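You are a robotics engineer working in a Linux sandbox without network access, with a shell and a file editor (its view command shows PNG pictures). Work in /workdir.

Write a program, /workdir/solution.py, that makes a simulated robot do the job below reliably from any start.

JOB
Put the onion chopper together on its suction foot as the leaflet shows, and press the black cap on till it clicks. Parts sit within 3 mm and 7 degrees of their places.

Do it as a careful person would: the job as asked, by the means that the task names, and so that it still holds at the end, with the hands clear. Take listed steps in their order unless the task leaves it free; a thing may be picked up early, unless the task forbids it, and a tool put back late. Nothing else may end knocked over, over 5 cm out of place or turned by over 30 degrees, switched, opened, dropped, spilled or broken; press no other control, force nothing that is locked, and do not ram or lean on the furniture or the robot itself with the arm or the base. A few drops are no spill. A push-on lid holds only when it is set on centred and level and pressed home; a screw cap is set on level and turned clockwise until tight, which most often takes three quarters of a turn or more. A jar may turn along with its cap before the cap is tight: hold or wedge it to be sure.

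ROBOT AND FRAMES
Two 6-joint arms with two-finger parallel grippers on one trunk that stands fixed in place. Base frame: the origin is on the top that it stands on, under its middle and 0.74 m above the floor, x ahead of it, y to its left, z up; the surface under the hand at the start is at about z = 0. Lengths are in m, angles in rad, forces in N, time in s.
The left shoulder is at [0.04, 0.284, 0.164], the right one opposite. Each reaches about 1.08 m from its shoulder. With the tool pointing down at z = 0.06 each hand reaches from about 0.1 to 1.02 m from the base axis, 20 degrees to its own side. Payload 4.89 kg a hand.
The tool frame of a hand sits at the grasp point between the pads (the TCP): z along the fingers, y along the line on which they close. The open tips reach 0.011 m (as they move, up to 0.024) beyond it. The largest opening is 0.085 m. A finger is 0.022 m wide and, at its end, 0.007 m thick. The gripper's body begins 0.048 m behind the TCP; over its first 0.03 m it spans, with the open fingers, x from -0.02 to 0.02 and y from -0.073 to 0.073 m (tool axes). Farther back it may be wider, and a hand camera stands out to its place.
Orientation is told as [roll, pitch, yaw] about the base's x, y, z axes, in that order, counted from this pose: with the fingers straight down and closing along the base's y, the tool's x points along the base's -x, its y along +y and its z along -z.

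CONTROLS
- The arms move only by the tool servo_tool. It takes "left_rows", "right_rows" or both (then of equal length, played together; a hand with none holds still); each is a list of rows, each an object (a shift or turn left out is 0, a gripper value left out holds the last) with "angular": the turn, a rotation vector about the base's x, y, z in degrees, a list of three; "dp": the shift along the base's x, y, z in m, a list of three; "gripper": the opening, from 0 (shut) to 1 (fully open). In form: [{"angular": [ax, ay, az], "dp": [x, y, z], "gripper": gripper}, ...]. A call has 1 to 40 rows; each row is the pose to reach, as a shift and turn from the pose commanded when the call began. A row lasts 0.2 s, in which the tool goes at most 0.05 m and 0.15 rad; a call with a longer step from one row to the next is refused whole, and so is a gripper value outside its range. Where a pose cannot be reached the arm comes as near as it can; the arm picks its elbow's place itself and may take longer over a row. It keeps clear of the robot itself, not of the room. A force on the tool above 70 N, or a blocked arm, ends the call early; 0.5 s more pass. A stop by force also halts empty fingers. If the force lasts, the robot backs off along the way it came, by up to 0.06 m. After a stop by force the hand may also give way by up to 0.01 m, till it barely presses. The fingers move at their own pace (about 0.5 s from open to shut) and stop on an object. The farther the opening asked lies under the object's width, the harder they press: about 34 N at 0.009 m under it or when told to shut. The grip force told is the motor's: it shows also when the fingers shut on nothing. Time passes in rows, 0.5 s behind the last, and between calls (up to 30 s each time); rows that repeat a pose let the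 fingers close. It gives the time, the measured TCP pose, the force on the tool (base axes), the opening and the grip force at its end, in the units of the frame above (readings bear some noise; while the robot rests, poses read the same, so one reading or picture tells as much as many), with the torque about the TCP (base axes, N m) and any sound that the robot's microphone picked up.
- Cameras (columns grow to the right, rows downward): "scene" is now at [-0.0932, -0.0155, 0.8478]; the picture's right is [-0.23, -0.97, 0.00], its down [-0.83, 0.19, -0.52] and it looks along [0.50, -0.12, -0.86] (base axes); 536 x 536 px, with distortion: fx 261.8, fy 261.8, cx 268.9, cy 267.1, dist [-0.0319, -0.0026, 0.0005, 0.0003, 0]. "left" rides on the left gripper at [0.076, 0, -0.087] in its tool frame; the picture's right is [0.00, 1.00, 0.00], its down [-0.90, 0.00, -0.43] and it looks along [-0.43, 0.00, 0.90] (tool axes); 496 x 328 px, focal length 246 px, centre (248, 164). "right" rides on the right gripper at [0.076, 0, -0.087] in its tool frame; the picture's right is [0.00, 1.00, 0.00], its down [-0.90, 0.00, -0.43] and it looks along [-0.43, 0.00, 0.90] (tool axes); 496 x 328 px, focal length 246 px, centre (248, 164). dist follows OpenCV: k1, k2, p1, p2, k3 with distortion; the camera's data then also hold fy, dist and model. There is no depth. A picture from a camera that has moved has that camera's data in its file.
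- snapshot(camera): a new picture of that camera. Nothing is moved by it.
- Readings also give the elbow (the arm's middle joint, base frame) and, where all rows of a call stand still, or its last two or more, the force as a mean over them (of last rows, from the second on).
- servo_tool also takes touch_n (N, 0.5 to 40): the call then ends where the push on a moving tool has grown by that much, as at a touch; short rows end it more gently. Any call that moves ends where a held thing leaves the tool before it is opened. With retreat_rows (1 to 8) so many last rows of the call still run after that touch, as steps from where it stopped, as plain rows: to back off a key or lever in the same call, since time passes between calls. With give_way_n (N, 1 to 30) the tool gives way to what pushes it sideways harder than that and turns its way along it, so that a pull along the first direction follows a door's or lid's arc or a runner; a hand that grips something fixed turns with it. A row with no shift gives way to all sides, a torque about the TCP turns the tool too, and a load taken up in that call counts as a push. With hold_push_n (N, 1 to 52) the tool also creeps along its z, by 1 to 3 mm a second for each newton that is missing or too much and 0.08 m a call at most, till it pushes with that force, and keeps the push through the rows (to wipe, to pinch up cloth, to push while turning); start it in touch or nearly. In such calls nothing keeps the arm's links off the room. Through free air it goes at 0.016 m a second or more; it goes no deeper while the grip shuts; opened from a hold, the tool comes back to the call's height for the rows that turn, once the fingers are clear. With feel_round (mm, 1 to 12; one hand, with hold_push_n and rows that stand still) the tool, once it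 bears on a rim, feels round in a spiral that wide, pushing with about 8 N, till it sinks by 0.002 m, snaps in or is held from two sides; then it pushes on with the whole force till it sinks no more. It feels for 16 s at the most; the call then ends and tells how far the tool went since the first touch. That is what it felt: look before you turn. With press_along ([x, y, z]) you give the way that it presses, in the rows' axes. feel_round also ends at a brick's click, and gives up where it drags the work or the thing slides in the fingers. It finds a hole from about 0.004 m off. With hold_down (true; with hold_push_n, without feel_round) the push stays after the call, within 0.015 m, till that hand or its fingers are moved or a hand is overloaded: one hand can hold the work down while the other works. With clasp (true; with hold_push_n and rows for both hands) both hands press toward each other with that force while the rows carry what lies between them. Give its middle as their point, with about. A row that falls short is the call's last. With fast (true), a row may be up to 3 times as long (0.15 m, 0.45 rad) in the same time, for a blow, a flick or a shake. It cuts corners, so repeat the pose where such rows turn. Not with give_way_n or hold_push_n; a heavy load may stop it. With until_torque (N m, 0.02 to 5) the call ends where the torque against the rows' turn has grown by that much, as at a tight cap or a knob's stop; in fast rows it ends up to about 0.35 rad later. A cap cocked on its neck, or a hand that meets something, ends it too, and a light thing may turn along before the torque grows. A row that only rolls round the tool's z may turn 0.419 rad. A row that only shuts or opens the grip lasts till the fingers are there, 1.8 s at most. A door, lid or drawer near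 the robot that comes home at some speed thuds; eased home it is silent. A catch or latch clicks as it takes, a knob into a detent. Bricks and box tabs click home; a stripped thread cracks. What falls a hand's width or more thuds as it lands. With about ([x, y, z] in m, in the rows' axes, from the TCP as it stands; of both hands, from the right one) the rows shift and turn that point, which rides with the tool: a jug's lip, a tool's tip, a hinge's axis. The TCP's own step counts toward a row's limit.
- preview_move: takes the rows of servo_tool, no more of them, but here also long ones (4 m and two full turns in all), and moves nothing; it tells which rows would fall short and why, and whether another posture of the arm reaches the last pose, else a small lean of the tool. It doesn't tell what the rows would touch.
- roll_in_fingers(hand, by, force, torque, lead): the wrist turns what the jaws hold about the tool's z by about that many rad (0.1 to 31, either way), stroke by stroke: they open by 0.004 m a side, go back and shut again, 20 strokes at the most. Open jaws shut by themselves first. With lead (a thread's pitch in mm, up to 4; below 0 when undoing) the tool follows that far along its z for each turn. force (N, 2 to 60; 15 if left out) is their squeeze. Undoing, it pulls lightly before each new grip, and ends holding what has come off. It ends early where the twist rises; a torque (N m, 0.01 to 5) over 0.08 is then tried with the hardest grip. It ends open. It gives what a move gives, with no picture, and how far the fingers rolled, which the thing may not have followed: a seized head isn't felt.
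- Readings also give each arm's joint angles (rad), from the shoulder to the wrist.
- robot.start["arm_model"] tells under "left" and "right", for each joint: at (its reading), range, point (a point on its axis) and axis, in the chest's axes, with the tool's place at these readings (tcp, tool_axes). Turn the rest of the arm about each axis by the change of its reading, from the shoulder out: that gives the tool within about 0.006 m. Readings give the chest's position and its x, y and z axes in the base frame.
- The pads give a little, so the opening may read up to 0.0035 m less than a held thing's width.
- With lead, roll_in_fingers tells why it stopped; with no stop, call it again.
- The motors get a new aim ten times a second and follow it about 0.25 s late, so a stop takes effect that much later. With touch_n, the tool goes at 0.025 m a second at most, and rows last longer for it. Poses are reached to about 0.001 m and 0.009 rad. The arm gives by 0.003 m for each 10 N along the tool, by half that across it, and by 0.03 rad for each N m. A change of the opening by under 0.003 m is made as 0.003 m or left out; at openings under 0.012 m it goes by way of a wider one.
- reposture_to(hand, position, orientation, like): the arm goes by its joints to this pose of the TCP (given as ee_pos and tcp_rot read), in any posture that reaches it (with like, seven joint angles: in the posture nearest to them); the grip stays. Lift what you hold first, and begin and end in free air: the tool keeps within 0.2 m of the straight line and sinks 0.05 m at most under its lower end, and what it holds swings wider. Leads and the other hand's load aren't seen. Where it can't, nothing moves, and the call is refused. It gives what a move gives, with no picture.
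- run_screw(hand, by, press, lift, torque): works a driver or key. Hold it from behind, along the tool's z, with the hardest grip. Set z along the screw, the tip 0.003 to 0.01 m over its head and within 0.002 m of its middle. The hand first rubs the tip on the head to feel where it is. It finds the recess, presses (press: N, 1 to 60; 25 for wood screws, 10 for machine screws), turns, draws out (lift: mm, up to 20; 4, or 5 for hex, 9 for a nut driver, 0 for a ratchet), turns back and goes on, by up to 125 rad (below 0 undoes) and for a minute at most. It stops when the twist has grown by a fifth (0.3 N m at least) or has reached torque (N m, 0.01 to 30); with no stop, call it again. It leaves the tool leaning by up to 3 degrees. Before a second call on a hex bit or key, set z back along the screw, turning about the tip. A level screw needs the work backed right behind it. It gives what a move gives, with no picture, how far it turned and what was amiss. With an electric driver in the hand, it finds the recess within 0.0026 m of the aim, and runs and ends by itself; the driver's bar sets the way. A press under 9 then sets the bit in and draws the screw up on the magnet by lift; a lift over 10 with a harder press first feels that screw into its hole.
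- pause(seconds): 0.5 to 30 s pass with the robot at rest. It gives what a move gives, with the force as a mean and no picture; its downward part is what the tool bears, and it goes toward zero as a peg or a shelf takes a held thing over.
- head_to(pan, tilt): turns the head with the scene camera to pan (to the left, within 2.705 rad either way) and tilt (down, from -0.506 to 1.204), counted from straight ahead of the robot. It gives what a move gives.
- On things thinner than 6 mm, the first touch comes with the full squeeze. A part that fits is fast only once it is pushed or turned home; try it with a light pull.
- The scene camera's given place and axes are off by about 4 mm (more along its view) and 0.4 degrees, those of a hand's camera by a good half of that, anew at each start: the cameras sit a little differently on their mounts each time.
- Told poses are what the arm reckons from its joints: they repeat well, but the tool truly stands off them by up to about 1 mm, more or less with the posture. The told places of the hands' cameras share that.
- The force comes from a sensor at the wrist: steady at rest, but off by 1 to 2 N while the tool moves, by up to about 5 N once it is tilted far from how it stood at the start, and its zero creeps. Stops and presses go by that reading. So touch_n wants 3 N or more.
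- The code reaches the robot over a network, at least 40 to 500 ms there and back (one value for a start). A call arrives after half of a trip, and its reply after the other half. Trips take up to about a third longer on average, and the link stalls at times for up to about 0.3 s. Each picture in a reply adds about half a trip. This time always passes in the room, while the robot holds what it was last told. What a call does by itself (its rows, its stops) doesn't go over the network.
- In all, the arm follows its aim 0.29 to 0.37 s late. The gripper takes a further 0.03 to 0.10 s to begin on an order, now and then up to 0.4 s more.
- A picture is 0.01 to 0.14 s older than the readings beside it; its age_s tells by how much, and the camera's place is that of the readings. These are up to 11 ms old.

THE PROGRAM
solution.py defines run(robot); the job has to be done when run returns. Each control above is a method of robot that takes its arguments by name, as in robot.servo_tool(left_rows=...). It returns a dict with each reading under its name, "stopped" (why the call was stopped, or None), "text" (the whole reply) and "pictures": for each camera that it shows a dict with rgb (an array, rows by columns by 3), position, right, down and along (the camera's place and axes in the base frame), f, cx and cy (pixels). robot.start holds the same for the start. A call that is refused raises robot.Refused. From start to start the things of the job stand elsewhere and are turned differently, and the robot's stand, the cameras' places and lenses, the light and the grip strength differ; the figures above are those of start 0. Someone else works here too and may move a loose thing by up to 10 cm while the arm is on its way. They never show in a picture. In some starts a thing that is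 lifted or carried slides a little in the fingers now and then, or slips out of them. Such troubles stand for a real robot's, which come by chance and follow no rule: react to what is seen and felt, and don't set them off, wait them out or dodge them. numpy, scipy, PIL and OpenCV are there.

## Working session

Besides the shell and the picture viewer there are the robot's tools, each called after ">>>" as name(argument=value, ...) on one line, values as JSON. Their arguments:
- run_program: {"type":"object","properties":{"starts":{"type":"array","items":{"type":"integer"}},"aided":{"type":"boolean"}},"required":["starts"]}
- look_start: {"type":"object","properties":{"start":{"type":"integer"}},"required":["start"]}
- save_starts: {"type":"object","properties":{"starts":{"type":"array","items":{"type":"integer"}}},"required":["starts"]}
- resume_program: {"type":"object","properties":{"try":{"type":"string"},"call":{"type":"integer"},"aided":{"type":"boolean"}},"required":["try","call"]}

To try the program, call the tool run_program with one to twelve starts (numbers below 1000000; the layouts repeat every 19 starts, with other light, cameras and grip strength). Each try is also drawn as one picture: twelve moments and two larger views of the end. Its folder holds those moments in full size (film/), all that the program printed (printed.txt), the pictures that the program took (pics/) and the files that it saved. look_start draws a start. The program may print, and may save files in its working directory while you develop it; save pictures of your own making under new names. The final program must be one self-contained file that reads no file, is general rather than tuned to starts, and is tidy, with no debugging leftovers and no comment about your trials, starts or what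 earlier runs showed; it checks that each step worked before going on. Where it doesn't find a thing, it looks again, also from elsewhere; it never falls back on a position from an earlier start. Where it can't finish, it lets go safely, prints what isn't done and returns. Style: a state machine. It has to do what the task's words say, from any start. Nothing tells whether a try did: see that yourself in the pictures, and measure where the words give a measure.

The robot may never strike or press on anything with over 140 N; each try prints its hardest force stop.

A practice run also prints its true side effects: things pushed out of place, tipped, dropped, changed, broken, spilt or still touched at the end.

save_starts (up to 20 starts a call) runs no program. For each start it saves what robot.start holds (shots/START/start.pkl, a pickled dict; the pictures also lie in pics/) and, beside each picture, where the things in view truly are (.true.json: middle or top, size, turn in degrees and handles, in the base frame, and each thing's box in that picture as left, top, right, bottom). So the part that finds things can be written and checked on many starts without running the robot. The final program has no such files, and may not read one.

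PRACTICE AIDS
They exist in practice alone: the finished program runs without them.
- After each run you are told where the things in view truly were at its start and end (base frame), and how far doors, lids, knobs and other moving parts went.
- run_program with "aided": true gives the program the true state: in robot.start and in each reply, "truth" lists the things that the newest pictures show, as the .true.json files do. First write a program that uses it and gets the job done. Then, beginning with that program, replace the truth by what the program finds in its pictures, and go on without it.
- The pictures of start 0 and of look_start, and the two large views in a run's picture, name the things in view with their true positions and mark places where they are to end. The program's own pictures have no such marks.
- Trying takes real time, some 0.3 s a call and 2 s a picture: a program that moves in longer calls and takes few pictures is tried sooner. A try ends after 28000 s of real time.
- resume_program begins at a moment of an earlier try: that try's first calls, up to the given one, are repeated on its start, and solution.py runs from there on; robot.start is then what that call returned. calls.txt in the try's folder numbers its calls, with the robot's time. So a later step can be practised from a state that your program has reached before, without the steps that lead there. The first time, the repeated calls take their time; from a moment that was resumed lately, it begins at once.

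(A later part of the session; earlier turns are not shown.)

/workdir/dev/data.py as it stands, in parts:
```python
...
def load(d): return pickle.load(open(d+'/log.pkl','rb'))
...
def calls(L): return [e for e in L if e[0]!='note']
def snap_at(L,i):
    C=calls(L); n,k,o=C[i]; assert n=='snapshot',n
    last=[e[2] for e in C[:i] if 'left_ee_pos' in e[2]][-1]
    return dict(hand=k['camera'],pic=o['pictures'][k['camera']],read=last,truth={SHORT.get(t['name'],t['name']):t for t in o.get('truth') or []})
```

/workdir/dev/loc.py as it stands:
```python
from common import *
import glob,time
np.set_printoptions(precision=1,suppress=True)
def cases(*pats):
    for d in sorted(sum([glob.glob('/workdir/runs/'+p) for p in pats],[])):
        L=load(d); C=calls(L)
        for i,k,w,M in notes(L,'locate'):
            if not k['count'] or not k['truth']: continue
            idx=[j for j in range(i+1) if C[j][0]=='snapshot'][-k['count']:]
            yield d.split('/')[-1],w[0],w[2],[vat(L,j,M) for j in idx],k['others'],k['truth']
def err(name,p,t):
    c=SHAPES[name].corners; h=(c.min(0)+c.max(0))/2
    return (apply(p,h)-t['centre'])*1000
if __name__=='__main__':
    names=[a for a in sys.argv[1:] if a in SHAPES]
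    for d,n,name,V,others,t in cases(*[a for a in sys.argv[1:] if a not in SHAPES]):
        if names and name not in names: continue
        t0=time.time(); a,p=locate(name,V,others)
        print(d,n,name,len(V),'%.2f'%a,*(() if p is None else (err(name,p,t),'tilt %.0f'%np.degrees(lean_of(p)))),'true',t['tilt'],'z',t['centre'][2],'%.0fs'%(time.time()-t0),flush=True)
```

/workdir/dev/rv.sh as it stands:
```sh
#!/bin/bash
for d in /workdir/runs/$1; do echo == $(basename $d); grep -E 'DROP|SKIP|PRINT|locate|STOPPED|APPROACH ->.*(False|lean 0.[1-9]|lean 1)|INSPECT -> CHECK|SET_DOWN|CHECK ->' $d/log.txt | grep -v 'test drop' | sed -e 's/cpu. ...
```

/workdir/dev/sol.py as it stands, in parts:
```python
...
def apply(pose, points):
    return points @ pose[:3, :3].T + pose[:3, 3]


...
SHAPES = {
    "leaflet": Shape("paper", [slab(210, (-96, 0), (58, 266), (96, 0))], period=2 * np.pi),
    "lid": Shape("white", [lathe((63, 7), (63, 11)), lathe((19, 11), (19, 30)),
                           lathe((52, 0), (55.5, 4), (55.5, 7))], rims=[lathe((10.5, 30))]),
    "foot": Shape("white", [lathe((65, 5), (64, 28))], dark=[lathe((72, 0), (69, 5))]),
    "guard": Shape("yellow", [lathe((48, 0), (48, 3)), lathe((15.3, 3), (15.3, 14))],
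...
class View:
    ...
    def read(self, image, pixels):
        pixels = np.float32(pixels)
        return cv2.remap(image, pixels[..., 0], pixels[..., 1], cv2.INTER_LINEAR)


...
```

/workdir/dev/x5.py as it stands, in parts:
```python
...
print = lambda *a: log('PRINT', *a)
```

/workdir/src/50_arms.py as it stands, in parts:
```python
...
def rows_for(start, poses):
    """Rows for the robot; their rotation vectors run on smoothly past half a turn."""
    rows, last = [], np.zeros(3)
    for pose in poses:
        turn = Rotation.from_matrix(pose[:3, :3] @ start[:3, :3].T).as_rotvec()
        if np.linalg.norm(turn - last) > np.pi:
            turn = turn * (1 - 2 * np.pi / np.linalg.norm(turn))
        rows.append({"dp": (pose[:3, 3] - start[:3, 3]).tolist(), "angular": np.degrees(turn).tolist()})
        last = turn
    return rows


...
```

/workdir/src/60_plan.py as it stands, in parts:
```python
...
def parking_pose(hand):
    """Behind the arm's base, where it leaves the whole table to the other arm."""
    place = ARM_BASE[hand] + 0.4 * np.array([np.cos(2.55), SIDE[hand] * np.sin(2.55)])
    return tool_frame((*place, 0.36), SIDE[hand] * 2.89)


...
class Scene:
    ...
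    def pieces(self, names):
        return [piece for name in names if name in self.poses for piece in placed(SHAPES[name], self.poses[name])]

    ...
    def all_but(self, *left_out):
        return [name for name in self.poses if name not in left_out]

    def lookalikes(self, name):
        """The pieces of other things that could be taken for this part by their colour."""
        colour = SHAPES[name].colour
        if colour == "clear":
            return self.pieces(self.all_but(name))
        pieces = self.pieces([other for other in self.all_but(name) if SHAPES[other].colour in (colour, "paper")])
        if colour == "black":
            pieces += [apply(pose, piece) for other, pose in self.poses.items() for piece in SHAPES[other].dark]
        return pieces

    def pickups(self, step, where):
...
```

```bash
cd /workdir; python3 - <<'E'
def sub(f,a,b,n=1):
    s=open(f).read(); assert s.count(a)>=1,(f,a); open(f,'w').write(s.replace(a,b) if n==0 else s.replace(a,b,n))
sub('src/50_arms.py','''        if np.linalg.norm(turn - last) > np.pi:
            turn = turn * (1 - 2 * np.pi / np.linalg.norm(turn))
''','''        axis = turn / max(np.linalg.norm(turn), 1e-9)
        turn += 2 * np.pi * round(axis @ (last - turn) / (2 * np.pi)) * axis
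''')
sub('src/60_plan.py','SIDE[hand] * 2.89)','SIDE[hand] * 0.9)')
sub('src/60_plan.py','''        pieces = self.pieces([other for other in self.all_but(name) if SHAPES[other].colour in (colour, "paper")])
        if colour == "black":
            pieces += [apply(pose, piece) for other, pose in self.poses.items() for piece in SHAPES[other].dark]
        return pieces
''','''        alike = [other for other in self.all_but(name) if SHAPES[other].colour in (colour, "paper")]
        return self.pieces(alike + ["crank"] * (name == "spindle"))
''')
E
cd dev; sed -i "s/yield d.split('\/')\[-1\],w\[0\],w\[2\],\[vat(L,j,M) for j in idx\],k\['others'\],k\['truth'\]/yield d.split('\/')[-1],w[0],w[2],[vat(L,j,M) for j in idx],[p for p in k['others'] if w[2] not in ('spindle','cap') or not (p[:,2].max()<0.006)],k['truth']/" loc.py; python3 loc.py '023_*' spindle cap crank | awk 'NR%2==1'; ./rv.sh '023_start80' | cut -c1-110 | uniq -f1 | grep -v "no way" | head -40
```

```text
023_start76 187 spindle 4 0.95 [-0.7  1.1 -0.5] tilt 0 true 0 z 0.082 4s
023_start76 307 spindle 4 0.98 [-0.9  1.1 -0.4] tilt 0 true 0 z 0.082 5s
023_start76 1497 crank 4 0.83 [-0.8  0.5  0. ] tilt 0 true 0 z 0.022 4s
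023_start76 1663 cap 4 0.63 [-1.2  0.8  1.7] tilt 54 true 175 z 0.069 1s
023_start76 1756 cap 4 0.28 [255.4 729.5 -28.6] tilt 86 true 175 z 0.069 1s
023_start76 1832 cap 3 0.40 [-243.8 -112.1  -54.5] tilt 73 true 175 z 0.069 1s
023_start77 149 spindle 4 0.93 [-0.4 -0.9  0. ] tilt 0 true 0 z 0.062 2s
023_start77 277 spindle 4 1.00 [-0.1  1.  -0.6] tilt 0 true 0 z 0.082 4s
023_start77 391 spindle 4 0.99 [ 0.   1.3 -0.5] tilt 0 true 0 z 0.082 3s
023_start77 505 spindle 4 0.98 [-0.1  1.2 -0.6] tilt 0 true 0 z 0.082 4s
023_start77 619 spindle 4 1.00 [-0.1  1.2 -0.4] tilt 0 true 0 z 0.082 4s
023_start78 192 spindle 4 0.28 [ -3.4 -42.3 -49.9] tilt 112 true 50 z 0.1 5s
023_start78 262 spindle 4 0.22 [-27.  -12.8 -39.5] tilt 84 true 50 z 0.1 5s
023_start78 332 spindle 4 0.28 [-24.4 -63.8 -72.5] tilt 93 true 50 z 0.1 4s
023_start78 385 spindle 4 0.41 [  6.1 -43.6 -38. ] tilt 175 true 50 z 0.1 3s
023_start78 466 spindle 4 0.24 [ -1.4 -44.6 -47.9] tilt 95 true 50 z 0.1 5s
023_start79 201 spindle 4 0.98 [-0.4  0.1 -0.9] tilt 0 true 0 z 0.082 3s
023_start79 315 spindle 4 0.99 [-0.4  0.  -0.9] tilt 0 true 0 z 0.082 4s
023_start79 429 spindle 4 0.97 [-0.4  0.1 -0.8] tilt 0 true 0 z 0.082 3s
023_start79 543 spindle 4 0.97 [-0.4  0.1 -0.9] tilt 0 true 0 z 0.082 3s
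023_start79 657 spindle 4 0.98 [-0.5  0.2 -0.8] tilt 0 true 0 z 0.082 3s
023_start80 181 spindle 4 0.99 [-0.5  1.6  0. ] tilt 0 true 0 z 0.062 3s
023_start80 1483 cap 4 0.38 [-58.3 799.  -65.7] tilt 87 true 157 z 0.079 1s
023_start80 1558 cap 4 0.43 [-148.4  793.6  -64.9] tilt 79 true 157 z 0.079 1s
023_start80 1634 cap 4 0.33 [-41.4 782.1 -47.3] tilt 66 true 157 z 0.079 1s
023_start80 1713 cap 4 0.43 [-50.5 800.5 -64.2] tilt 63 true 157 z 0.079 1s
023_start80 1787 cap 4 0.30 [-53.8 797.5 -65.3] tilt 83 true 157 z 0.079 1s
== 023_start80
 70 DROP bowl 8 16 [0.446 0.102 0.105]
110   locate bowl 4 0.91 [442.2 99.3 40.0] 0.00 true [442.0 98.0 40.0] 0
131 ok
141 DROP spindle 14 24 [0.402 0.048 0.180]
181   locate spindle 4 0.98 [406.5 60.5 62.0] 0.00 true [407.0 59.0 62.0] 0
202 ok
212 DROP green 21 24 [0.350 -0.027 0.210]
273   locate green 4 0.89 [344.9 -39.4 37.8] 157.09 true [343.0 -40.0 38.0] 156
330   locate green 4 0.89 [345.0 -39.1 38.1] 156.49 true [343.0 -40.0 38.0] 156
387   locate green 4 0.65 [344.9 -39.3 39.4] 25.94 true [343.0 -40.0 38.0] 156
444   locate green 4 0.90 [345.1 -39.2 38.2] 156.39 true [343.0 -40.0 38.0] 156
501   locate green 4 0.89 [345.0 -39.3 38.5] 156.31 true [343.0 -40.0 38.0] 156
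501 SKIP green
515 DROP spacer 14 19 [0.330 0.000 0.172]
555   locate spacer 4 0.87 [302.6 27.1 7.4] 178.42 true [303.0 26.0 7.0] 180
557 grasp spacer left [0.300 0.028 0.028] lean 0.16 twist 0.01 57 True 
645 PRINT THREAD (spacer): it does not go on
645 RECOVER -> SET_DOWN 
653 SET_DOWN -> APPROACH 
674 ok
684 DROP orange 23 27 [0.365 -0.018 0.210]
745   locate orange 4 0.75 [362.8 -20.7 48.5] 29.83 true [362.0 -21.0 49.0] 29
802   locate orange 4 0.77 [362.8 -20.7 48.5] 29.74 true [362.0 -21.0 49.0] 29
859   locate orange 4 0.80 [363.1 -20.7 48.6] 30.02 true [362.0 -21.0 49.0] 29
916   locate orange 4 0.61 [363.2 -21.1 46.9] 156.72 true [362.0 -21.0 49.0] 29
973   locate orange 4 0.58 [362.9 -21.4 46.4] 154.66 true [362.0 -21.0 49.0] 29
973 SKIP orange
983 DROP guard 13 25 [0.390 -0.178 0.110]
1023   locate guard 4 0.95 [423.3 -150.3 17.7] 13.08 true [422.0 -151.0 17.0] 12
1025 grasp guard right [0.427 -0.149 0.040] lean 0.17 twist 1.25 56 True 
1066 DROP lid 13 21 [0.373 -0.140 0.195]
1106   locate lid 4 0.36 [375.1 -103.0 67.5] 46.58 true [376.0 -127.0 62.0] 74
1118   locate lid 4 0.40 [374.8 -103.8 70.6] 36.06 true [376.0 -127.0 62.0] 74
1158   locate lid 4 0.39 [374.0 -103.5 67.8] 48.34 true [376.0 -127.0 62.0] 74
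1170   locate lid 4 0.33 [363.9 -86.5 48.3] 14.08 true [376.0 -127.0 62.0] 74
1210   locate lid 4 0.32 [369.1 -97.8 88.9] 35.89 true [376.0 -127.0 62.0] 74
1222   locate lid 4 0.44 [340.0 -28.3 52.6] 13.26 true [376.0 -127.0 62.0] 74
1262   locate lid 4 0.38 [374.8 -103.4 66.9] 47.59 true [376.0 -127.0 62.0] 74
1274   locate lid 4 0.40 [374.8 -104.0 70.0] 36.77 true [376.0 -127.0 62.0] 74
```

```bash
cd /workdir; awk '$1>=555 && $1<=674' runs/023_start80/log.txt | cut -c1-120 | head -40; cat dev/thr.py; cd dev; python3 - <<'E'
from common import *
L=load('/workdir/runs/023_start80'); C=calls(L)
for i in range(560,600):
    n,k,o=C[i]
    if n=='servo_tool' and 'touch_n' in k: print(i,o['left_ee_pos'],o['left_tcp_rot'],o['left_contact_force'],o['left_grip_width'])
print(snap_at(L,565)['truth'].get('spindle'),snap_at(L,565)['truth'].get('spacer'))
E
```

```text
555   locate spacer 4 0.87 [302.6 27.1 7.4] 178.42 true [303.0 26.0 7.0] 180
555 INSPECT -> APPROACH cpu 4.8
557 APPROACH -> AIM spacer left [0.300 0.028 0.028] lean 0.16 twist 0.01 57 True cpu 1.4
558   fit spacer 0.65 [0.0 -0.1 0.0 0.0 0.0 0.0]
558 AIM -> GRIP cpu 0.0
562 GRIP -> CARRY cpu 0.0
564 CARRY -> THREAD cpu 0.2
565   hold spacer 0.69 [2.8 0.0 -3.0 0.0 -3.9 0.0]
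569   hold spacer 0.78 [4.4 0.0 -0.5 0.0 -3.8 0.0]
573   hold spacer 0.75 [-1.0 0.0 0.5 0.0 -0.6 0.0]
577   hold spacer 0.84 [-0.5 0.0 0.4 0.0 -6.0 0.0]
581   hold spacer 0.76 [-1.3 0.0 0.5 0.0 -0.5 0.0]
585   hold spacer 0.75 [-1.0 0.0 0.4 0.0 -4.8 0.0]
589   hold spacer 0.78 [-0.6 0.0 0.4 0.0 -5.1 0.0]
593   hold spacer 0.75 [-0.7 0.0 0.6 0.0 -5.5 0.0]
597   hold spacer 0.80 [-1.1 0.0 0.5 0.0 -4.6 0.0]
601   hold spacer 0.78 [-0.7 0.0 0.6 0.0 -5.5 0.0]
605   hold spacer 0.77 [-0.7 0.0 0.5 0.0 -6.0 0.0]
609   hold spacer 0.78 [-0.9 0.0 0.7 0.0 -5.7 0.0]
613   hold spacer 0.84 [-0.8 0.0 0.7 0.0 -5.7 0.0]
617   hold spacer 0.78 [-1.0 0.0 0.7 0.0 -5.6 0.0]
621   hold spacer 0.70 [-0.8 0.0 1.5 0.0 -6.0 0.0]
625   hold spacer 0.73 [-0.6 0.0 1.5 0.0 -0.9 0.0]
629   hold spacer 0.78 [-0.2 0.0 1.8 0.0 -5.8 0.0]
633   hold spacer 0.73 [0.2 0.0 1.7 0.0 -5.7 0.0]
637   hold spacer 0.74 [0.1 0.0 2.0 0.0 -5.7 0.0]
641   hold spacer 0.81 [-0.2 0.0 2.3 0.0 -6.2 0.0]
645   hold spacer 0.74 [0.3 0.0 2.2 0.0 -5.7 0.0]
645 THREAD RAISED Setback('it does not go on')
645 PRINT THREAD (spacer): it does not go on
645 RECOVER -> SET_DOWN cpu 0.0
648   hold spacer 0.51 [0.9 0.0 0.3 0.0 0.5 0.0]
653 SET_DOWN -> APPROACH cpu 0.7
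655 APPROACH -> AIM spacer left [0.250 0.090 0.026] lean 0.00 twist -0.09 57 True cpu 0.3
656   find spacer 1 0.56 [244.3 96.9 0.0] 0.00
656   fit spacer 0.80 [-0.7 0.2 0.0 0.0 0.0 0.0]
656 AIM -> GRIP cpu 0.0
660 GRIP -> CARRY cpu 0.0
662 CARRY -> THREAD cpu 0.3
663   hold spacer 0.78 [2.1 0.0 -1.7 0.0 -4.2 0.0]
from common import *
def hub(t,n):
    c=np.array(t['centre'],float); y=np.radians(t['yaw'])
    if n=='crank': c[:2]-=0.030*np.array([np.cos(y),np.sin(y)])
    return c
d=glob.glob('/workdir/runs/'+sys.argv[1])[0]; name=sys.argv[2]; C=calls(load(d))
for i in range(int(sys.argv[3]),int(sys.argv[4])):
    n,k,o=C[i]; T={SHORT.get(t['name'],t['name']):t for t in o.get('truth') or []}
    h=[a[:-5] for a in k if a.endswith('_rows')]
    if n=='servo_tool':
        h=h[0]; print(i,'touch' if 'touch_n' in k else 'move ',np.round(np.array(o[h+'_ee_pos'])*1000,1),np.round(np.degrees(o[h+'_tcp_rot']),1),o[h+'_contact_force'],o[h+'_grip_width'],'STOP' if o['stopped'] else '')
    if n=='snapshot' and name in T:
        t=T[name]; print(i,'   true',hub(t,name)*1000,t['yaw'],t['tilt'],t['foot_top_z'],'| spindle',T.get('spindle',{}).get('centre'),T.get('spindle',{}).get('yaw'),T.get('spindle',{}).get('tilt'))
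561 [0.3007, 0.028, 0.0281] [0.023, -0.161, -0.737] [-1.5, 0.2, 1.3] 0.0573
567 [0.3664, -0.0459, 0.1551] [0.005, -0.155, -0.799] [-2.3, 0.1, 2.7] 0.0307
571 [0.3635, -0.0424, 0.155] [-0.002, -0.148, -0.799] [-1.4, -0.8, 2.9] 0.0307
575 [0.3646, -0.0436, 0.1548] [-0.002, -0.146, -0.799] [-1.4, 0.2, 2.4] 0.0307
579 [0.3623, -0.0413, 0.155] [-0.001, -0.158, -0.799] [-1.1, -0.9, 3.0] 0.0307
583 [0.3636, -0.0411, 0.1551] [-0.002, -0.154, -0.792] [-1.8, -0.8, 3.2] 0.0307
587 [0.363, -0.0436, 0.1548] [0.0, -0.142, -0.801] [-1.0, 0.1, 2.1] 0.0307
591 [0.3618, -0.0428, 0.1547] [0.007, -0.15, -0.803] [-1.1, -0.3, 3.5] 0.0307
595 [0.364, -0.0411, 0.1549] [-0.005, -0.15, -0.792] [-0.6, -1.1, 2.5] 0.0307
599 [0.3655, -0.0434, 0.1549] [-0.005, -0.147, -0.801] [-2.2, -0.1, 2.3] 0.0307
{'name': 'square spindle', 'centre': [0.37, -0.05, 0.082], 'size': [0.036, 0.036, 0.124], 'yaw': -92.0, 'tilt': 0, 'foot_top_z': [0.02, 0.144]} {'name': 'spacer ring', 'centre': [0.37, -0.049, 0.175], 'size': [0.031, 0.031, 0.014], 'yaw': 108.0, 'tilt': 179, 'foot_top_z': [0.168, 0.183]}
```

```bash
cd /workdir; wc -l src/*.py; cat src/70_task.py
```

```text
  158 src/10_shapes.py
  165 src/20_vision.py
  156 src/30_find.py
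  171 src/40_fit.py
  225 src/50_arms.py
  223 src/60_plan.py
  385 src/70_task.py
 1483 total


# ---------------------------------------------------------------------------------------------
# The state machine
# ---------------------------------------------------------------------------------------------

LEAST_MATCH = 0.25
MOST_TRIES = 15         # for one part
HOVER = 0.09
CARRY_HEIGHT = 0.05     # of a part's underside

# What is tried, as (shift, shift, turn), while a part does not go on.
ROUND_NUDGES = [(0, 0, 0)] + [(r * np.cos(a), r * np.sin(a), 0) for r, offset in ((0.0017, 0), (0.003, 0.5), (0.0045, 0))
                              for a in (np.array([0, 3, 2, 5, 4, 1]) + offset) * np.pi / 3]
TURN_NUDGES = [(0, 0, np.radians(turn)) for turn in (0, 4, -4, 8, -8, 12, -12, 16, -16, 20, -20)]
SQUARE_NUDGES = TURN_NUDGES[:3] + ROUND_NUDGES[7:13] + TURN_NUDGES[3:]


class State(Enum):
    SURVEY = auto()
    CALIBRATE = auto()
    INSPECT = auto()
    APPROACH = auto()
    AIM = auto()
    GRIP = auto()
    CARRY = auto()
    THREAD = auto()
    PRESS = auto()
    RELEASE = auto()
    CHECK = auto()
    SET_DOWN = auto()
    RECOVER = auto()
    FINISH = auto()
    END = auto()


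class Assembly:
    """Each state is the method of its name, and returns the next state."""

    def __init__(self, robot):
        self.arms = Arms(robot)
        self.scene = Scene(robot.start)
        self.todo = list(STEPS)
        self.hand = "left"          # the one at work; the other is parked
        self.grasp = None
        self.seat = None
        self.tries = 0
        self.lost_at = None         # where the hand was at the last setback
        self.spoiled = []           # (hand, tool) of the grasps at this part that did not work

    def run(self):
        state = State.SURVEY
        while state is not State.END:
            try:
                state = getattr(self, state.name.lower())()
            except (Setback, self.arms.robot.Refused) as trouble:
                print(f"{state.name} ({self.step.name if self.todo else 'end'}): {trouble}")
                self.tries += 1
                if state in (State.AIM, State.GRIP):
                    self.spoiled.append((self.hand, self.grasp.tool_at(self.scene.poses[self.step.name])))
                state = State.END if state is State.FINISH else State.RECOVER
        names = ", ".join(step.name for step in self.todo)
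        print(f"Not done: fitting the {names}." if self.todo else "The chopper is together and the cap has clicked.")

    @property
    def step(self):
        return self.todo[0]

    @property
    def fixed(self):
        """The things whose places are settled."""
        calibrated = len(self.scene.foot) == len(HANDS)
        return ["leaflet", "foot", *STEP_NAMES[:len(STEPS) - len(self.todo)]] if calibrated else []

    # Getting about

    @property
    def solid(self):
        """The working hand, with the part that it holds."""
        if self.arms.held_width:
            return loaded_hand(self.arms.held_width, self.step.name, self.grasp.hold)
        return empty_hand(round(self.arms.opening(self.hand), 3))

    def travel(self, goal, *beyond):
        """Goes to the goal clear of all things, if it and the poses beyond it are in reach."""
        arms, hand, scene = self.arms, self.hand, self.scene
        solid, things = self.solid, scene.points(scene.poses)
        for ground_gap in (CARRY_HEIGHT if arms.held_width else 0.17, 0.27):
            way = route(hand, arms.aim[hand], goal, solid, things, scene.around[hand], ground_gap)
            if way and arms.reaches(hand, way[::-1 - len(way) // 32][::-1] + list(beyond)):
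                if not arms.follow(hand, way):
                    raise Setback(f"the {hand} arm was held up on its way")
                return True
        return False

    def park(self, hand):
        if np.linalg.norm(self.arms.tool(hand)[:3, 3] - parking_pose(hand)[:3, 3]) > 0.02:
            self.hand = hand
            if not self.travel(parking_pose(hand)):
                raise Setback(f"the {hand} arm finds no way back")
            self.scene.note_robot(other_than(hand), robot_pieces(self.arms.reading, [hand]))

    def work_with(self, hand):
        self.park(other_than(hand))
        self.hand = hand

    def look_from(self, poses):
        return [self.arms.look(self.hand) for pose in poses if self.travel(pose)]

    # Finding things

    def survey(self):
        """Looks over the table, from further places if need be, and finds all that is not fixed."""
        scene, fixed, views = self.scene, self.fixed, []
        for hand in HANDS:
            self.arms.rise(hand, 0.33)
        for outlooks in OUTLOOKS:
            for hand in (self.hand, other_than(self.hand)):
                self.work_with(hand)
                views += self.look_from([tool_frame((x, SIDE[hand] * y, 0.39), SIDE[hand] * yaw, pitch)
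                                         for x, y, yaw, pitch in outlooks])
            known = list(fixed)
            for name in [name for name in SHAPES if name not in fixed]:
                fallen = fixed and name == self.step.name
                score, pose = find(name, views, scene.pieces(known), all_rests(name) if fallen else None)
                if score > LEAST_MATCH:
                    scene.poses[name] = pose
                    known.append(name)
            if len(known) == len(SHAPES):
                break
        missing = {"leaflet", "foot"} - set(known)
        if missing:
            raise Setback("not found: " + ", ".join(sorted(missing)))
        return State.INSPECT if fixed else State.CALIBRATE

    def calibrate(self):
        """Each hand looks at the foot from all round, which tells the foot's place and how its camera sits."""
        scene = self.scene
        for hand in (self.hand, other_than(self.hand)):
            self.work_with(hand)
            place = scene.poses["foot"][:3, 3]
            heading = wrist_of(hand, tool_frame(place))[1]
            views = self.look_from([tool_frame(place + height * UP, heading + turn) for height, turn in
                                    ((0.25, -1.57), (0.15, -1.57), (0.15, 0), (0.15, 1.57), (0.25, 1.57))])
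            if len(views) < 3:
                raise Setback("the foot is out of reach")
            agreement, mount, foot = calibrate(views, SHAPES["foot"], scene.poses["foot"], scene.pieces(scene.all_but("foot")))
            if agreement < 0.5:
                raise Setback("the foot's outline does not fit")
            self.arms.mount[hand] = mount
            scene.foot[hand] = scene.poses["foot"] = foot
        return State.APPROACH

    def look_round(self, place):
        """Pictures of a place from close by and from several sides."""
        things, views = self.scene.points(self.scene.poses), []
        top = things[np.linalg.norm(things[:, :2] - place, axis=1) < 0.1, 2].max(initial=0.06)
        over = tool_frame((*place, top + 0.06))
        for hand in sorted(HANDS, key=lambda hand: abs(wrist_of(hand, over)[0] - 0.45)):
            if len(views) < 3:
                self.work_with(hand)
                heading = wrist_of(hand, over)[1] + 0.3 * np.sin(self.tries)
                views += self.look_from([moved(over, (0, 0, 0, 0, 0, heading + turn)) for turn in (-2.3, -0.8, 0.8, 2.3)])
        return views

    def inspect(self):
        """Looks closely at the part after a setback: it may have tipped, or come to lie on something."""
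        step, scene = self.step, self.scene
        places = [pose[:2, 3] for pose in (scene.poses.get(step.name), self.lost_at) if pose is not None]
        for place in places:
            agreement, pose = locate(step.name, self.look_round(place), scene.lookalikes(step.name))
            if agreement > 0.45:
                scene.poses[step.name] = pose
                seated = np.linalg.norm(pose[:3, 3] - scene.poses["foot"][:3, 3] - step.seat * UP) < 0.005
                if seated and (step.name != "cap" or self.arms.has_clicked()):
                    self.seat = scene.poses.pop(step.name)
                    return State.CHECK
                break
        if step.name not in scene.poses:
            raise Setback("it is not found")
        return State.APPROACH

    # Picking a part up

    def approach(self):
        """Takes the cheapest grasp that is in reach, and brings the hand over the part."""
        name = self.step.name
        self.tries += 1
        if self.tries > MOST_TRIES:
            return State.FINISH
        if name not in self.scene.poses:
            return State.SURVEY
        for leeway in (0.006, 0):
            passed = list(self.spoiled) if leeway else []
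            for grasp, pose in islice(self.scene.pickups(self.step, self.scene.poses[name]), 100):
                tool = grasp.tool_at(pose)
                if all(hand != grasp.hand or abs(tool - other).max() > 0.1 for hand, other in passed):
                    passed.append((grasp.hand, tool))
                    self.work_with(grasp.hand)
                    descent = [moved(tool, (x * leeway, y * leeway, z)) for z in (0.07, 0.035, 0)
                               for x, y in ((-1, 1), (-1, -1))]
                    if self.travel(raised(tool, HOVER), *descent):
                        self.grasp, self.scene.poses[name] = grasp, pose
                        return State.AIM
        raise Setback("there is no way to grip it")

    def aim(self):
        """Measures the part from close by; it may have been moved since it was last seen."""
        name, scene = self.step.name, self.scene
        shape, known, others = SHAPES[name], scene.poses[name], scene.pieces(scene.all_but(name))
        view = self.arms.look(self.hand)
        if not is_standing(known):
            spread = [0.001, 0.001, 0.001, 0.01, 0.01, 0.3 * bool(shape.period)]
            if fit([view], shape, known, spread, scene.lookalikes(name), (4, 2, 1.5))[0] < 0.35:
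                raise Setback("it does not lie as it did")
            return State.GRIP
        score, pose = find(name, [view], others)
        stayed = score > 0 and np.linalg.norm(pose[:3, 3] - known[:3, 3]) < 0.01
        if score < LEAST_MATCH / (1 + stayed):
            raise Setback("it is not where it was")
        turn = wrap(yaw_of(pose) - yaw_of(known), shape.period) if shape.period else 0.0
        guess = frame(pose[:3, 3], yaw_of(known) + turn)
        agreement, scene.poses[name] = fit([view], shape, guess, [0.01, 0.01, 0, 0, 0, 0.2 * bool(shape.period)], others)
        if not stayed or abs(turn) > (0.2 if self.step.keyed else 0.5):
            return State.APPROACH
        if agreement < 0.35:
            raise Setback("its outline does not fit")
        return State.GRIP

    def grip(self):
        arms, hand, grasp = self.arms, self.hand, self.grasp
        tool = grasp.tool_at(self.scene.poses[self.step.name])
        arms.set_fingers(hand, grasp.opening)
        arms.settle(hand, raised(tool, 0.065))
        if not arms.move(hand, tool, step=0.004, touch_n=5):
            raise Setback("the fingers did not get down to it")
        arms.set_fingers(hand, 0)
        if abs(arms.opening(hand) - grasp.width) > 0.004:
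            arms.set_fingers(hand, grasp.opening)
            raise Setback("the fingers did not shut to its width")
        arms.held_width = grasp.width
        del self.scene.poses[self.step.name]
        return State.CARRY if grasp.direct else State.SET_DOWN

    def has_slid(self):
        """Looks at the part in the fingers, and takes note where it no longer sits as it did."""
        grasp, name = self.grasp, self.step.name
        agreement, hold = measure_hold(self.arms.look(self.hand), name, grasp.hold)
        change = np.linalg.inv(grasp.hold) @ hold
        if lean_of(change) < (0.125 if self.step.entry == SPINDLE_TOP else 0.025):
            change = frame(change[:3, 3], yaw_of(change))
        shift, turn = np.linalg.norm(change[:3, 3] * (1, 1, 0.7)), max(lean_of(change), abs(yaw_of(change)))
        slid = agreement > 0.45 and (shift > 0.0027 or turn > 0.04)
        if slid:
            grasp.hold = grasp.hold @ change
        return slid

    # Fitting it

    def carry(self):
        step, grasp = self.step, self.grasp
        for _, self.seat in self.scene.seats(step, grasp)[:6]:
            lowest = raised(self.seat, self.scene.stopping_height(step, grasp, self.seat))
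            if self.travel(grasp.tool_at(at_height(self.seat, step.entry + 0.025)), grasp.tool_at(lowest)):
                return State.THREAD
        return State.SET_DOWN

    def thread(self):
        """Lowers the part by feel; where it is held up, lifts it a little and tries close by."""
        arms, hand, grasp, step = self.arms, self.hand, self.grasp, self.step
        nudges, tried = SQUARE_NUDGES if step.keyed else ROUND_NUDGES, 0
        arms.heard = ""
        for _ in range(len(nudges) + 4):
            tried = 0 if self.has_slid() else tried
            if tried == len(nudges) or grasp.lean_at(self.seat) > MOST_LEAN_TO_FIT + 0.15:
                break
            seat = self.seat @ frame((*nudges[tried][:2], 0), nudges[tried][2])
            tool, stop = grasp.tool_at(seat), self.scene.stopping_height(step, grasp, seat)
            arms.settle(hand, raised(tool, min(arms.tool(hand)[2, 3] - tool[2, 3], step.entry + 0.006 - step.seat)))
            arms.move(hand, raised(tool, stop), step=0.002, touch_n=10)
            short = arms.tool(hand)[2, 3] - tool[2, 3] - max(stop, 0)
            if short < (0.007 if step.name == "cap" else 0.004):
                self.seat = seat
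                return State.PRESS if step.name == "cap" else State.RELEASE
            arms.move(hand, raised(arms.aim[hand], 0.006))
            tried += 1
        raise Setback("it does not go on")

    def press(self):
        """Presses the cap till it clicks: in the grip, and failing that with the shut fingertips."""
        arms, hand = self.arms, self.hand
        arms.servo(hand, [{}] * 15, hold_push_n=30, press_along=[0, 0, -1])
        if not arms.has_clicked():
            self.let_go()
            tips = tool_frame(self.seat[:3, 3] + (0.016 + fingertip_reach(0)) * UP, yaw_of(arms.tool(hand) @ FINGERS_DOWN))
            arms.set_fingers(hand, 0)
            arms.settle(hand, raised(tips, 0.015))
            arms.move(hand, tips, step=0.002, touch_n=8)
            arms.servo(hand, [{}] * 15, hold_push_n=40)
            if not arms.has_clicked():
                raise Setback("it did not click")
        return State.RELEASE

    def let_go(self):
        self.arms.set_fingers(self.hand, self.grasp.width + RELEASE_GAP)
        self.arms.rise(self.hand, 0.2)
        self.arms.set_fingers(self.hand, FULL_OPENING)

    def release(self):
        """Lets go; before that, the crank is turned with the works to where the leaflet draws it."""
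        if self.step.name == "crank":
            height = self.arms.tool(self.hand)[2, 3] + 0.001
            self.seat = self.scene.foot[self.hand] @ frame(self.step.seat * UP, self.step.yaw)
            self.arms.settle(self.hand, at_height(self.grasp.tool_at(self.seat), height))
            self.scene.spindle_yaw = 0.0
        self.let_go()
        return State.CHECK

    def check(self):
        """Sees from two sides or more that the part is down in its seat, and how the spindle stands now."""
        arms, hand, scene, step = self.arms, self.hand, self.scene, self.step
        shape, foot = SHAPES[step.name], scene.foot[hand]
        seat = foot @ frame(step.seat * UP, yaw_of(self.seat))
        top = step.seat + np.vstack(shape.pieces)[:, 2].max()
        spindle = foot @ frame(STEPS[1].seat * UP, scene.spindle_yaw)
        bare = Shape("black", shaft(min((top - STEPS[1].seat) / MM, 110)), period=np.pi / 2)
        on_spindle = step.entry == SPINDLE_TOP and step.name != "cap"
        sides = [tool_frame(foot[:3, 3] + 0.19 * UP, scene.spindle_yaw + np.pi / 8 + k * np.pi / 4) for k in range(8)]
        sides.sort(key=lambda side: abs(twist_of(hand, side) - twist_of(hand, arms.tool(hand))))
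        for pair in (sides[:2], sides[2:4], sides[4:6]):
            views = self.look_from(pair)
            agreement, pose = fit(views, shape, seat, [0.002, 0.002, 0.003, 0, 0, 0.1 * bool(shape.period)],
                                  placed(bare, spindle) if on_spindle else [])
            if agreement > 0.35 and np.linalg.norm(pose[:3, 3] - seat[:3, 3]) < 0.005:
                break
        else:
            raise Setback("it is not seen in its seat")
        if on_spindle:
            agreement, pose = best_fit(views, bare, [spindle @ frame(yaw=turn) for turn in (0, -0.2, 0.2)], [0.001, 0.001, 0, 0, 0, 0.1])
        if step.name == "spindle" or on_spindle and agreement > 0.5:
            scene.spindle_yaw += wrap(yaw_of(pose) - scene.spindle_yaw, np.pi / 2)
        scene.poses[step.name] = seat
        self.todo.pop(0)
        self.tries, self.spoiled = 0, []
        return State.APPROACH if self.todo else State.FINISH

    # When it does not go straight

    def set_down(self):
        """Puts the held part on a free spot, where it can be gripped anew."""
        arms, hand, grasp = self.arms, self.hand, self.grasp
        for spot in islice(self.scene.free_spots(self.step, grasp, arms.tool(hand)[:3, 3]), 0, 100, 5):
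            if self.travel(grasp.tool_at(raised(spot, 0.03)), grasp.tool_at(spot)):
                self.has_slid()
                arms.settle(hand, grasp.tool_at(raised(spot, 0.015)))
                arms.move(hand, grasp.tool_at(raised(spot, -0.004)), step=0.002, touch_n=5)
                self.let_go()
                self.scene.poses[self.step.name] = spot
                return State.APPROACH if is_standing(spot) else State.INSPECT
        raise Setback("there is no room to set it down")

    def recover(self):
        """Frees the hand after a setback, and starts the step afresh."""
        if self.tries > MOST_TRIES + 2:
            return State.FINISH
        if self.arms.held_width:
            return State.SET_DOWN
        self.lost_at = self.arms.tool(self.hand)
        self.arms.rise(self.hand, 0.25)
        self.arms.set_fingers(self.hand, FULL_OPENING)
        return State.SURVEY

    def finish(self):
        """Lowers whatever is still held till it rests, and takes the hand away."""
        if self.arms.held_width:
            tool = self.arms.tool(self.hand)
            self.arms.move(self.hand, raised(tool, -self.solid.lowest(tool)), step=0.004, touch_n=5)
            self.let_go()
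        self.arms.rise(self.hand, 0.25)
        self.park(self.hand)
        return State.END


def run(robot):
    Assembly(robot).run()
```

```bash
cd /workdir; cat src/10_shapes.py src/20_vision.py
```

```text
"""Assembles the onion chopper on its suction foot.

The hand cameras find each part by its colour and outline. A state machine then takes the parts in
the leaflet's order: look, grip, carry, thread on, check. Lengths are in m, angles in rad.
"""
from dataclasses import dataclass, field, replace
from enum import Enum, auto
from functools import cached_property, lru_cache
from heapq import heapify, heappop, heappush
from itertools import count, islice, product
from operator import itemgetter

import cv2
import numpy as np
from scipy.spatial import ConvexHull
from scipy.spatial.transform import Rotation

MM = 0.001
UP = np.array([0.0, 0.0, 1.0])
HANDS = ("left", "right")
SIDE = {"left": 1, "right": -1}
first = itemgetter(0)


# ---------------------------------------------------------------------------------------------
# Frames: 4 x 4 matrices
# ---------------------------------------------------------------------------------------------

def frame(place=(0, 0, 0), yaw=0.0, pitch=0.0, roll=0.0):
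    result = np.eye(4)
    result[:3, :3] = Rotation.from_euler("xyz", [roll, pitch, yaw]).as_matrix()
    result[:3, 3] = place
    return result


def moved(pose, step):
    """The pose shifted by step[:3] and turned about its origin by the rotation vector step[3:]."""
    result = pose.copy()
    result[:3, 3] += step[:3]
    if len(step) > 3:
        result[:3, :3] = cv2.Rodrigues(np.array(step[3:], float))[0] @ pose[:3, :3]
    return result


def difference(pose, other):
    """The step by which the pose has to be moved to give the other."""
    return np.r_[other[:3, 3] - pose[:3, 3], Rotation.from_matrix(other[:3, :3] @ pose[:3, :3].T).as_rotvec()]


def apply(pose, points):
    return points @ pose[:3, :3].T + pose[:3, 3]


def yaw_of(pose):
    return np.arctan2(pose[1, 0], pose[0, 0])


def lean_of(pose):
    return np.arccos(np.clip(pose[2, 2], -1, 1))


def is_standing(pose):
    """Whether a thing stands level on the table."""
    return lean_of(pose) < 0.001 and abs(pose[2, 3]) < 0.001


def wrap(angle, period=2 * np.pi):
    return (angle + period / 2) % period - period / 2


def raised(pose, height):
    return moved(pose, height * UP)


def at_height(pose, height):
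    return raised(pose, height - pose[2, 3])


FINGERS_DOWN = np.diag([-1.0, 1.0, -1.0, 1.0])


def tool_frame(place, yaw=0.0, pitch=0.0, roll=0.0):
    """The tool's frame, with its angles counted from fingers straight down as the robot tells them."""
    return frame(place, yaw, pitch, roll) @ FINGERS_DOWN


def told_tool(reading, hand):
    return tool_frame(reading[hand + "_ee_pos"], *reading[hand + "_tcp_rot"][::-1])


# ---------------------------------------------------------------------------------------------
# Shapes: every thing is a few convex pieces, given in mm from the middle of its underside
# ---------------------------------------------------------------------------------------------

def lathe(*profile, x=0.0, sides=48):
    """Corners of a round piece with these (radius, height) pairs."""
    turn = np.arange(sides) * 2 * np.pi / sides
    return MM * np.vstack([np.c_[x + r * np.cos(turn), r * np.sin(turn), np.full(sides, z)]
                           for r, z in profile])


def square(*profile):
    """Corners of a square piece with these (half width, height) pairs."""
    return MM * np.array([(a * w, b * w, z) for w, z in profile for a, b in ((1, 1), (-1, 1), (-1, -1), (1, -1))])


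def slab(half_width, *outline):
    """Corners of a plate with this (x, z) outline."""
    return MM * np.array([(x, y, z) for x, z in outline for y in (-half_width, half_width)])


@dataclass
class Shape:
    colour: str
    pieces: list
    rims: list = field(default_factory=list)    # loops of sharp edges on top
    period: float = 0.0                         # it looks the same after this turn; 0 if round
    dark: list = field(default_factory=list)    # black pieces of a coloured thing

    @cached_property
    def corners(self):
        return np.vstack(self.pieces + self.dark)

    @cached_property
    def middle(self):
        return np.vstack(self.pieces).mean(0)


def paddle(colour):
    blade = [(13, 3.5), (44, 3.5), (46.2, 6), (46.2, 7.5), (44, 10), (13, 8)]
    return Shape(colour, [lathe((14, 0), (14.5, 0.5), (14.5, 19.3), (13.8, 20)), slab(1.9, *blade),
                          slab(1.9, *[(-x, z) for x, z in blade])], rims=[square((7, 20))], period=np.pi)


def shaft(height):
    """The spindle from this height up."""
    return [square((7, height), (7, 113), (5.7, 115)), lathe((3.7, 115), (3.7, 122.5), (2.3, 124), sides=24)]


KNOB_AT = 64
SHAPES = {
    "leaflet": Shape("paper", [slab(210, (-96, 0), (58, 266), (96, 0))], period=2 * np.pi),
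    "lid": Shape("white", [lathe((63, 7), (63, 11)), lathe((19, 11), (19, 30)),
                           lathe((52, 0), (55.5, 4), (55.5, 7))], rims=[lathe((10.5, 30))]),
    "foot": Shape("white", [lathe((65, 5), (64, 28))], dark=[lathe((72, 0), (69, 5))]),
    "guard": Shape("yellow", [lathe((48, 0), (48, 3)), lathe((15.3, 3), (15.3, 14))],
                   rims=[lathe((10.5, 14))]),
    "green": paddle("green"),
    "orange": paddle("orange"),
    "spacer": Shape("blue", [lathe((15.5, 0), (15.5, 14))], rims=[lathe((10.5, 14))]),
    "crank": Shape("red", [lathe((14, 0), (14.5, 0.5), (14.5, 13.3), (13.8, 14)),
                           slab(8.6, (10, 2), (KNOB_AT, 2), (KNOB_AT, 7), (10, 7))],
                   rims=[square((7, 14))], period=2 * np.pi,
                   dark=[lathe((9, 7), (10.6, 32), (10.8, 36.5), (9, 41.5), (4.5, 44), x=KNOB_AT, sides=24)]),
    "spindle": Shape("black", [lathe((18, 0), (18, 6)), *shaft(6)], period=np.pi / 2),
    "cap": Shape("black", [lathe((12, 0), (13, 1), (13, 13.5), (10.5, 16))]),
    "bowl": Shape("clear", [lathe((52.5, 0), (60, 80))], rims=[lathe((60, 80))]),
}


# ---------------------------------------------------------------------------------------------
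# The robot's own outline
# ---------------------------------------------------------------------------------------------

ARM_BASE = {"left": np.array([0.06, 0.42]), "right": np.array([0.06, -0.42])}
FULL_OPENING = 0.085


def fingertip_reach(opening):
    """How far the tips stand beyond the TCP; the fingers swing on 57 mm links."""
    return np.sqrt(0.0572 ** 2 - (0.0376 - (FULL_OPENING - opening) / 2) ** 2) - 0.032


def finger_pieces(opening):
    """The fingers and the palm as convex pieces in the tool's frame."""
    y, z = opening / 2, fingertip_reach(opening)
    outlines = [(0.011, [(y, z), (y + 0.008, z), (y + 0.02, z - 0.036), (y, z - 0.038)]),
                (0.014, [(y + 0.002, z - 0.036), (y + 0.02, z - 0.03), (y + 0.033, z - 0.05),
                         (0.07, -0.09), (0.03, -0.09)]),
                (0.02, [(y + 0.002, z - 0.04), (y + 0.014, z - 0.046), (0.02, -0.08),
                        (0.006, -0.075)]),
                (0.02, [(0, -0.05), (0.03, -0.05), (0.03, -0.08), (0, -0.08)])]
    return [np.array([(x, side * a, b) for a, b in outline for x in (-half, half)])
            for half, outline in outlines for side in (-1, 1)]


def robot_pieces(reading, arms=HANDS):
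    """The mast, both arms' bases, and the shoulder and upper arm of these arms, in the base frame."""
    pieces = [lathe((50, 0), (50, 25), (35, 115)), slab(24, (-70, 60), (78, 60), (78, 118), (-70, 118)),
              slab(30, (-110, 60), (-25, 60), (-60, 500), (-140, 500))]
    ball = lathe((30, -60), (62, -30), (62, 30), (30, 60), sides=12)
    pieces += [lathe(*profile, sides=24) + np.r_[base, 0] for base in ARM_BASE.values()
               for profile in ([(76, 0), (76, 18), (62, 30)], [(62, 30), (62, 230)])]
    for hand in arms:
        base = np.r_[ARM_BASE[hand], 0]
        heading = -SIDE[hand] * reading[hand + "_joint angles"][0]
        inward = SIDE[hand] * np.array([np.sin(heading), -np.cos(heading), 0])
        shoulder, elbow = base + 0.164 * UP, np.array(reading[hand + "_elbow"])
        pieces += [np.vstack([ball + shoulder, ball + shoulder + 0.15 * inward]),
                   np.vstack([ball + shoulder + 0.137 * inward, ball + elbow + 0.13 * inward])]
    return pieces


# ---------------------------------------------------------------------------------------------
# Pictures
# ---------------------------------------------------------------------------------------------

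TABLE = slab(760, (-130, 0), (780, 0))


def ramp(value, low, high):
    return np.clip((value - low) / (high - low), 0, 1)


def colour_share(colour, red, blue, light):
    """How surely pixels have this colour, from their log tint and brightness against the wood."""
    pale = blue - red
    if colour == "green":
        return ramp(-red, 0.12, 0.32) * ramp(-blue - 0.3 * red, -0.08, 0.08) * ramp(blue - 2.5 * red, -0.1, 0.2)
    if colour == "orange":
        return ramp(-pale, 0.13, 0.33) * ramp(red, 0.0, 0.1) * ramp(-blue, -0.03, 0.08)
    if colour == "yellow":
        return ramp(-blue, 0.15, 0.45) * ramp(-red, -0.08, 0.0) * ramp(-blue + 1.5 * red, -0.1, 0.1)
    if colour == "blue":
        return ramp(pale, 0.6, 0.85) * ramp(blue, 0.2, 0.35)
    if colour == "red":
        return ramp(red, 0.1, 0.35) * ramp(blue, -0.12, 0.0)
    if colour == "white":
        return ramp(pale, 0.22, 0.42) * ramp(light, -0.35, -0.05) * ramp(-pale, -0.9, -0.7)
    if colour == "black":
        return ramp(pale, 0.1, 0.26) * ramp(-light, 0.05, 0.35) * ramp(blue, 0.0, 0.1) * ramp(-pale, -0.95, -0.75)
    if colour == "paper":
        return ramp(np.hypot(red, blue), 0.1, 0.22)
    return ramp(pale, -0.1, 0.4)


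class View:
    """A picture of a hand's camera, with the tool's pose and the pixels that nothing hides."""

    def __init__(self, picture, hand, reading, mount):
        self.hand, self.mount = hand, mount
        self.tool = told_tool(reading, hand)
        self.told = np.eye(4)
        self.told[:3] = np.c_[picture["right"], picture["down"], picture["along"], picture["position"]]
        self.focal = picture["f"]
        self.centre = np.array([picture["cx"], picture["cy"]]) - 0.5
        self.rgb = cv2.GaussianBlur(picture["rgb"].astype(np.float32), (0, 0), 0.6)
        self.size = self.rgb.shape[:2]
        fingers = [apply(self.tool, piece) for piece in finger_pieces(reading[hand + "_grip_width"])]
        self.clear = ~self.cover(fingers + robot_pieces(reading), 3)
        log = np.log(self.rgb + 6)
        tint = np.dstack([log[..., 0] - log[..., 1], log[..., 2] - log[..., 1], log.mean(2)])
        wood = self.clear & (abs(tint[..., 0] - 0.3) < 0.17) & (abs(tint[..., 1] + 0.38) < 0.2)
        self.tint = tint - np.median(tint[wood if wood.sum() > 500 else self.clear], axis=0)
        self.shares = {}

    @cached_property
    def table(self):
        """The pixels within the outline of the wooden top."""
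        wood = self.clear & self.cover([TABLE]) & (np.hypot(self.tint[..., 0], self.tint[..., 1]) < 0.09)
        _, labels, boxes, _ = cv2.connectedComponentsWithStats(np.uint8(~grown(~wood, 2)))
        large = np.isin(labels, 1 + np.nonzero(boxes[1:, 4] > 0.2 * boxes[1:, 4].max(initial=0))[0])
        mask = np.zeros(self.size, np.uint8)
        if large.any():
            cv2.fillConvexPoly(mask, cv2.convexHull(np.int32(np.argwhere(large)[:, ::-1])), 1)
        return grown(mask, 4)

    @property
    def camera(self):
        return self.told @ self.mount

    def share(self, colour):
        if colour not in self.shares:
            self.shares[colour] = colour_share(colour, *self.tint.transpose(2, 0, 1))
        return self.shares[colour]

    def project(self, points, camera=None):
        camera = self.camera if camera is None else camera
        local = (points - camera[:3, 3]) @ camera[:3, :3]
        return self.centre + self.focal * local[..., :2] / np.maximum(local[..., 2:], 0.01)

    def point_at(self, pixel, height):
        """Where the pixel's ray comes down to this height."""
        camera = self.camera
        ray = camera[:3, :3] @ np.r_[(pixel - self.centre) / self.focal, 1]
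        return camera[:3, 3] + ray * (height - camera[2, 3]) / min(ray[2], -0.05)

    def cover(self, pieces, margin=0, corner=(0, 0), size=None):
        """The pixels that these convex pieces cover, within a window of the picture."""
        mask = np.zeros(size or self.size, np.uint8)
        camera = self.camera
        for piece in pieces:
            piece = in_front(piece, camera)
            if len(piece):
                pixels = np.clip(self.project(piece, camera) - corner, -20000, 20000)
                cv2.fillConvexPoly(mask, cv2.convexHull(np.int32(pixels * 16)), 1, shift=4)
        return grown(mask, margin)

    def read(self, image, pixels):
        pixels = np.float32(pixels)
        return cv2.remap(image, pixels[..., 0], pixels[..., 1], cv2.INTER_LINEAR)


def in_front(piece, camera):
    """The part of a convex piece that lies in front of the camera."""
    depth = (piece - camera[:3, 3]) @ camera[:3, 2] - 0.015
    if depth.min() >= 0:
        return piece
    front, back = depth > 0, depth <= 0
    share = depth[front, None] / (depth[front, None] - depth[back])
    cut = piece[front, None] + share[..., None] * (piece[back] - piece[front, None])
    return np.vstack([piece[front], cut.reshape(-1, 3)])


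def grown(mask, margin):
    if margin:
        disc = cv2.getStructuringElement(cv2.MORPH_ELLIPSE, (2 * margin + 1,) * 2)
        mask = cv2.dilate(np.uint8(mask), disc)
    return mask > 0


def placed(shape, pose, dark=True):
    return [apply(pose, piece) for piece in shape.pieces + (shape.dark if dark else [])]
```

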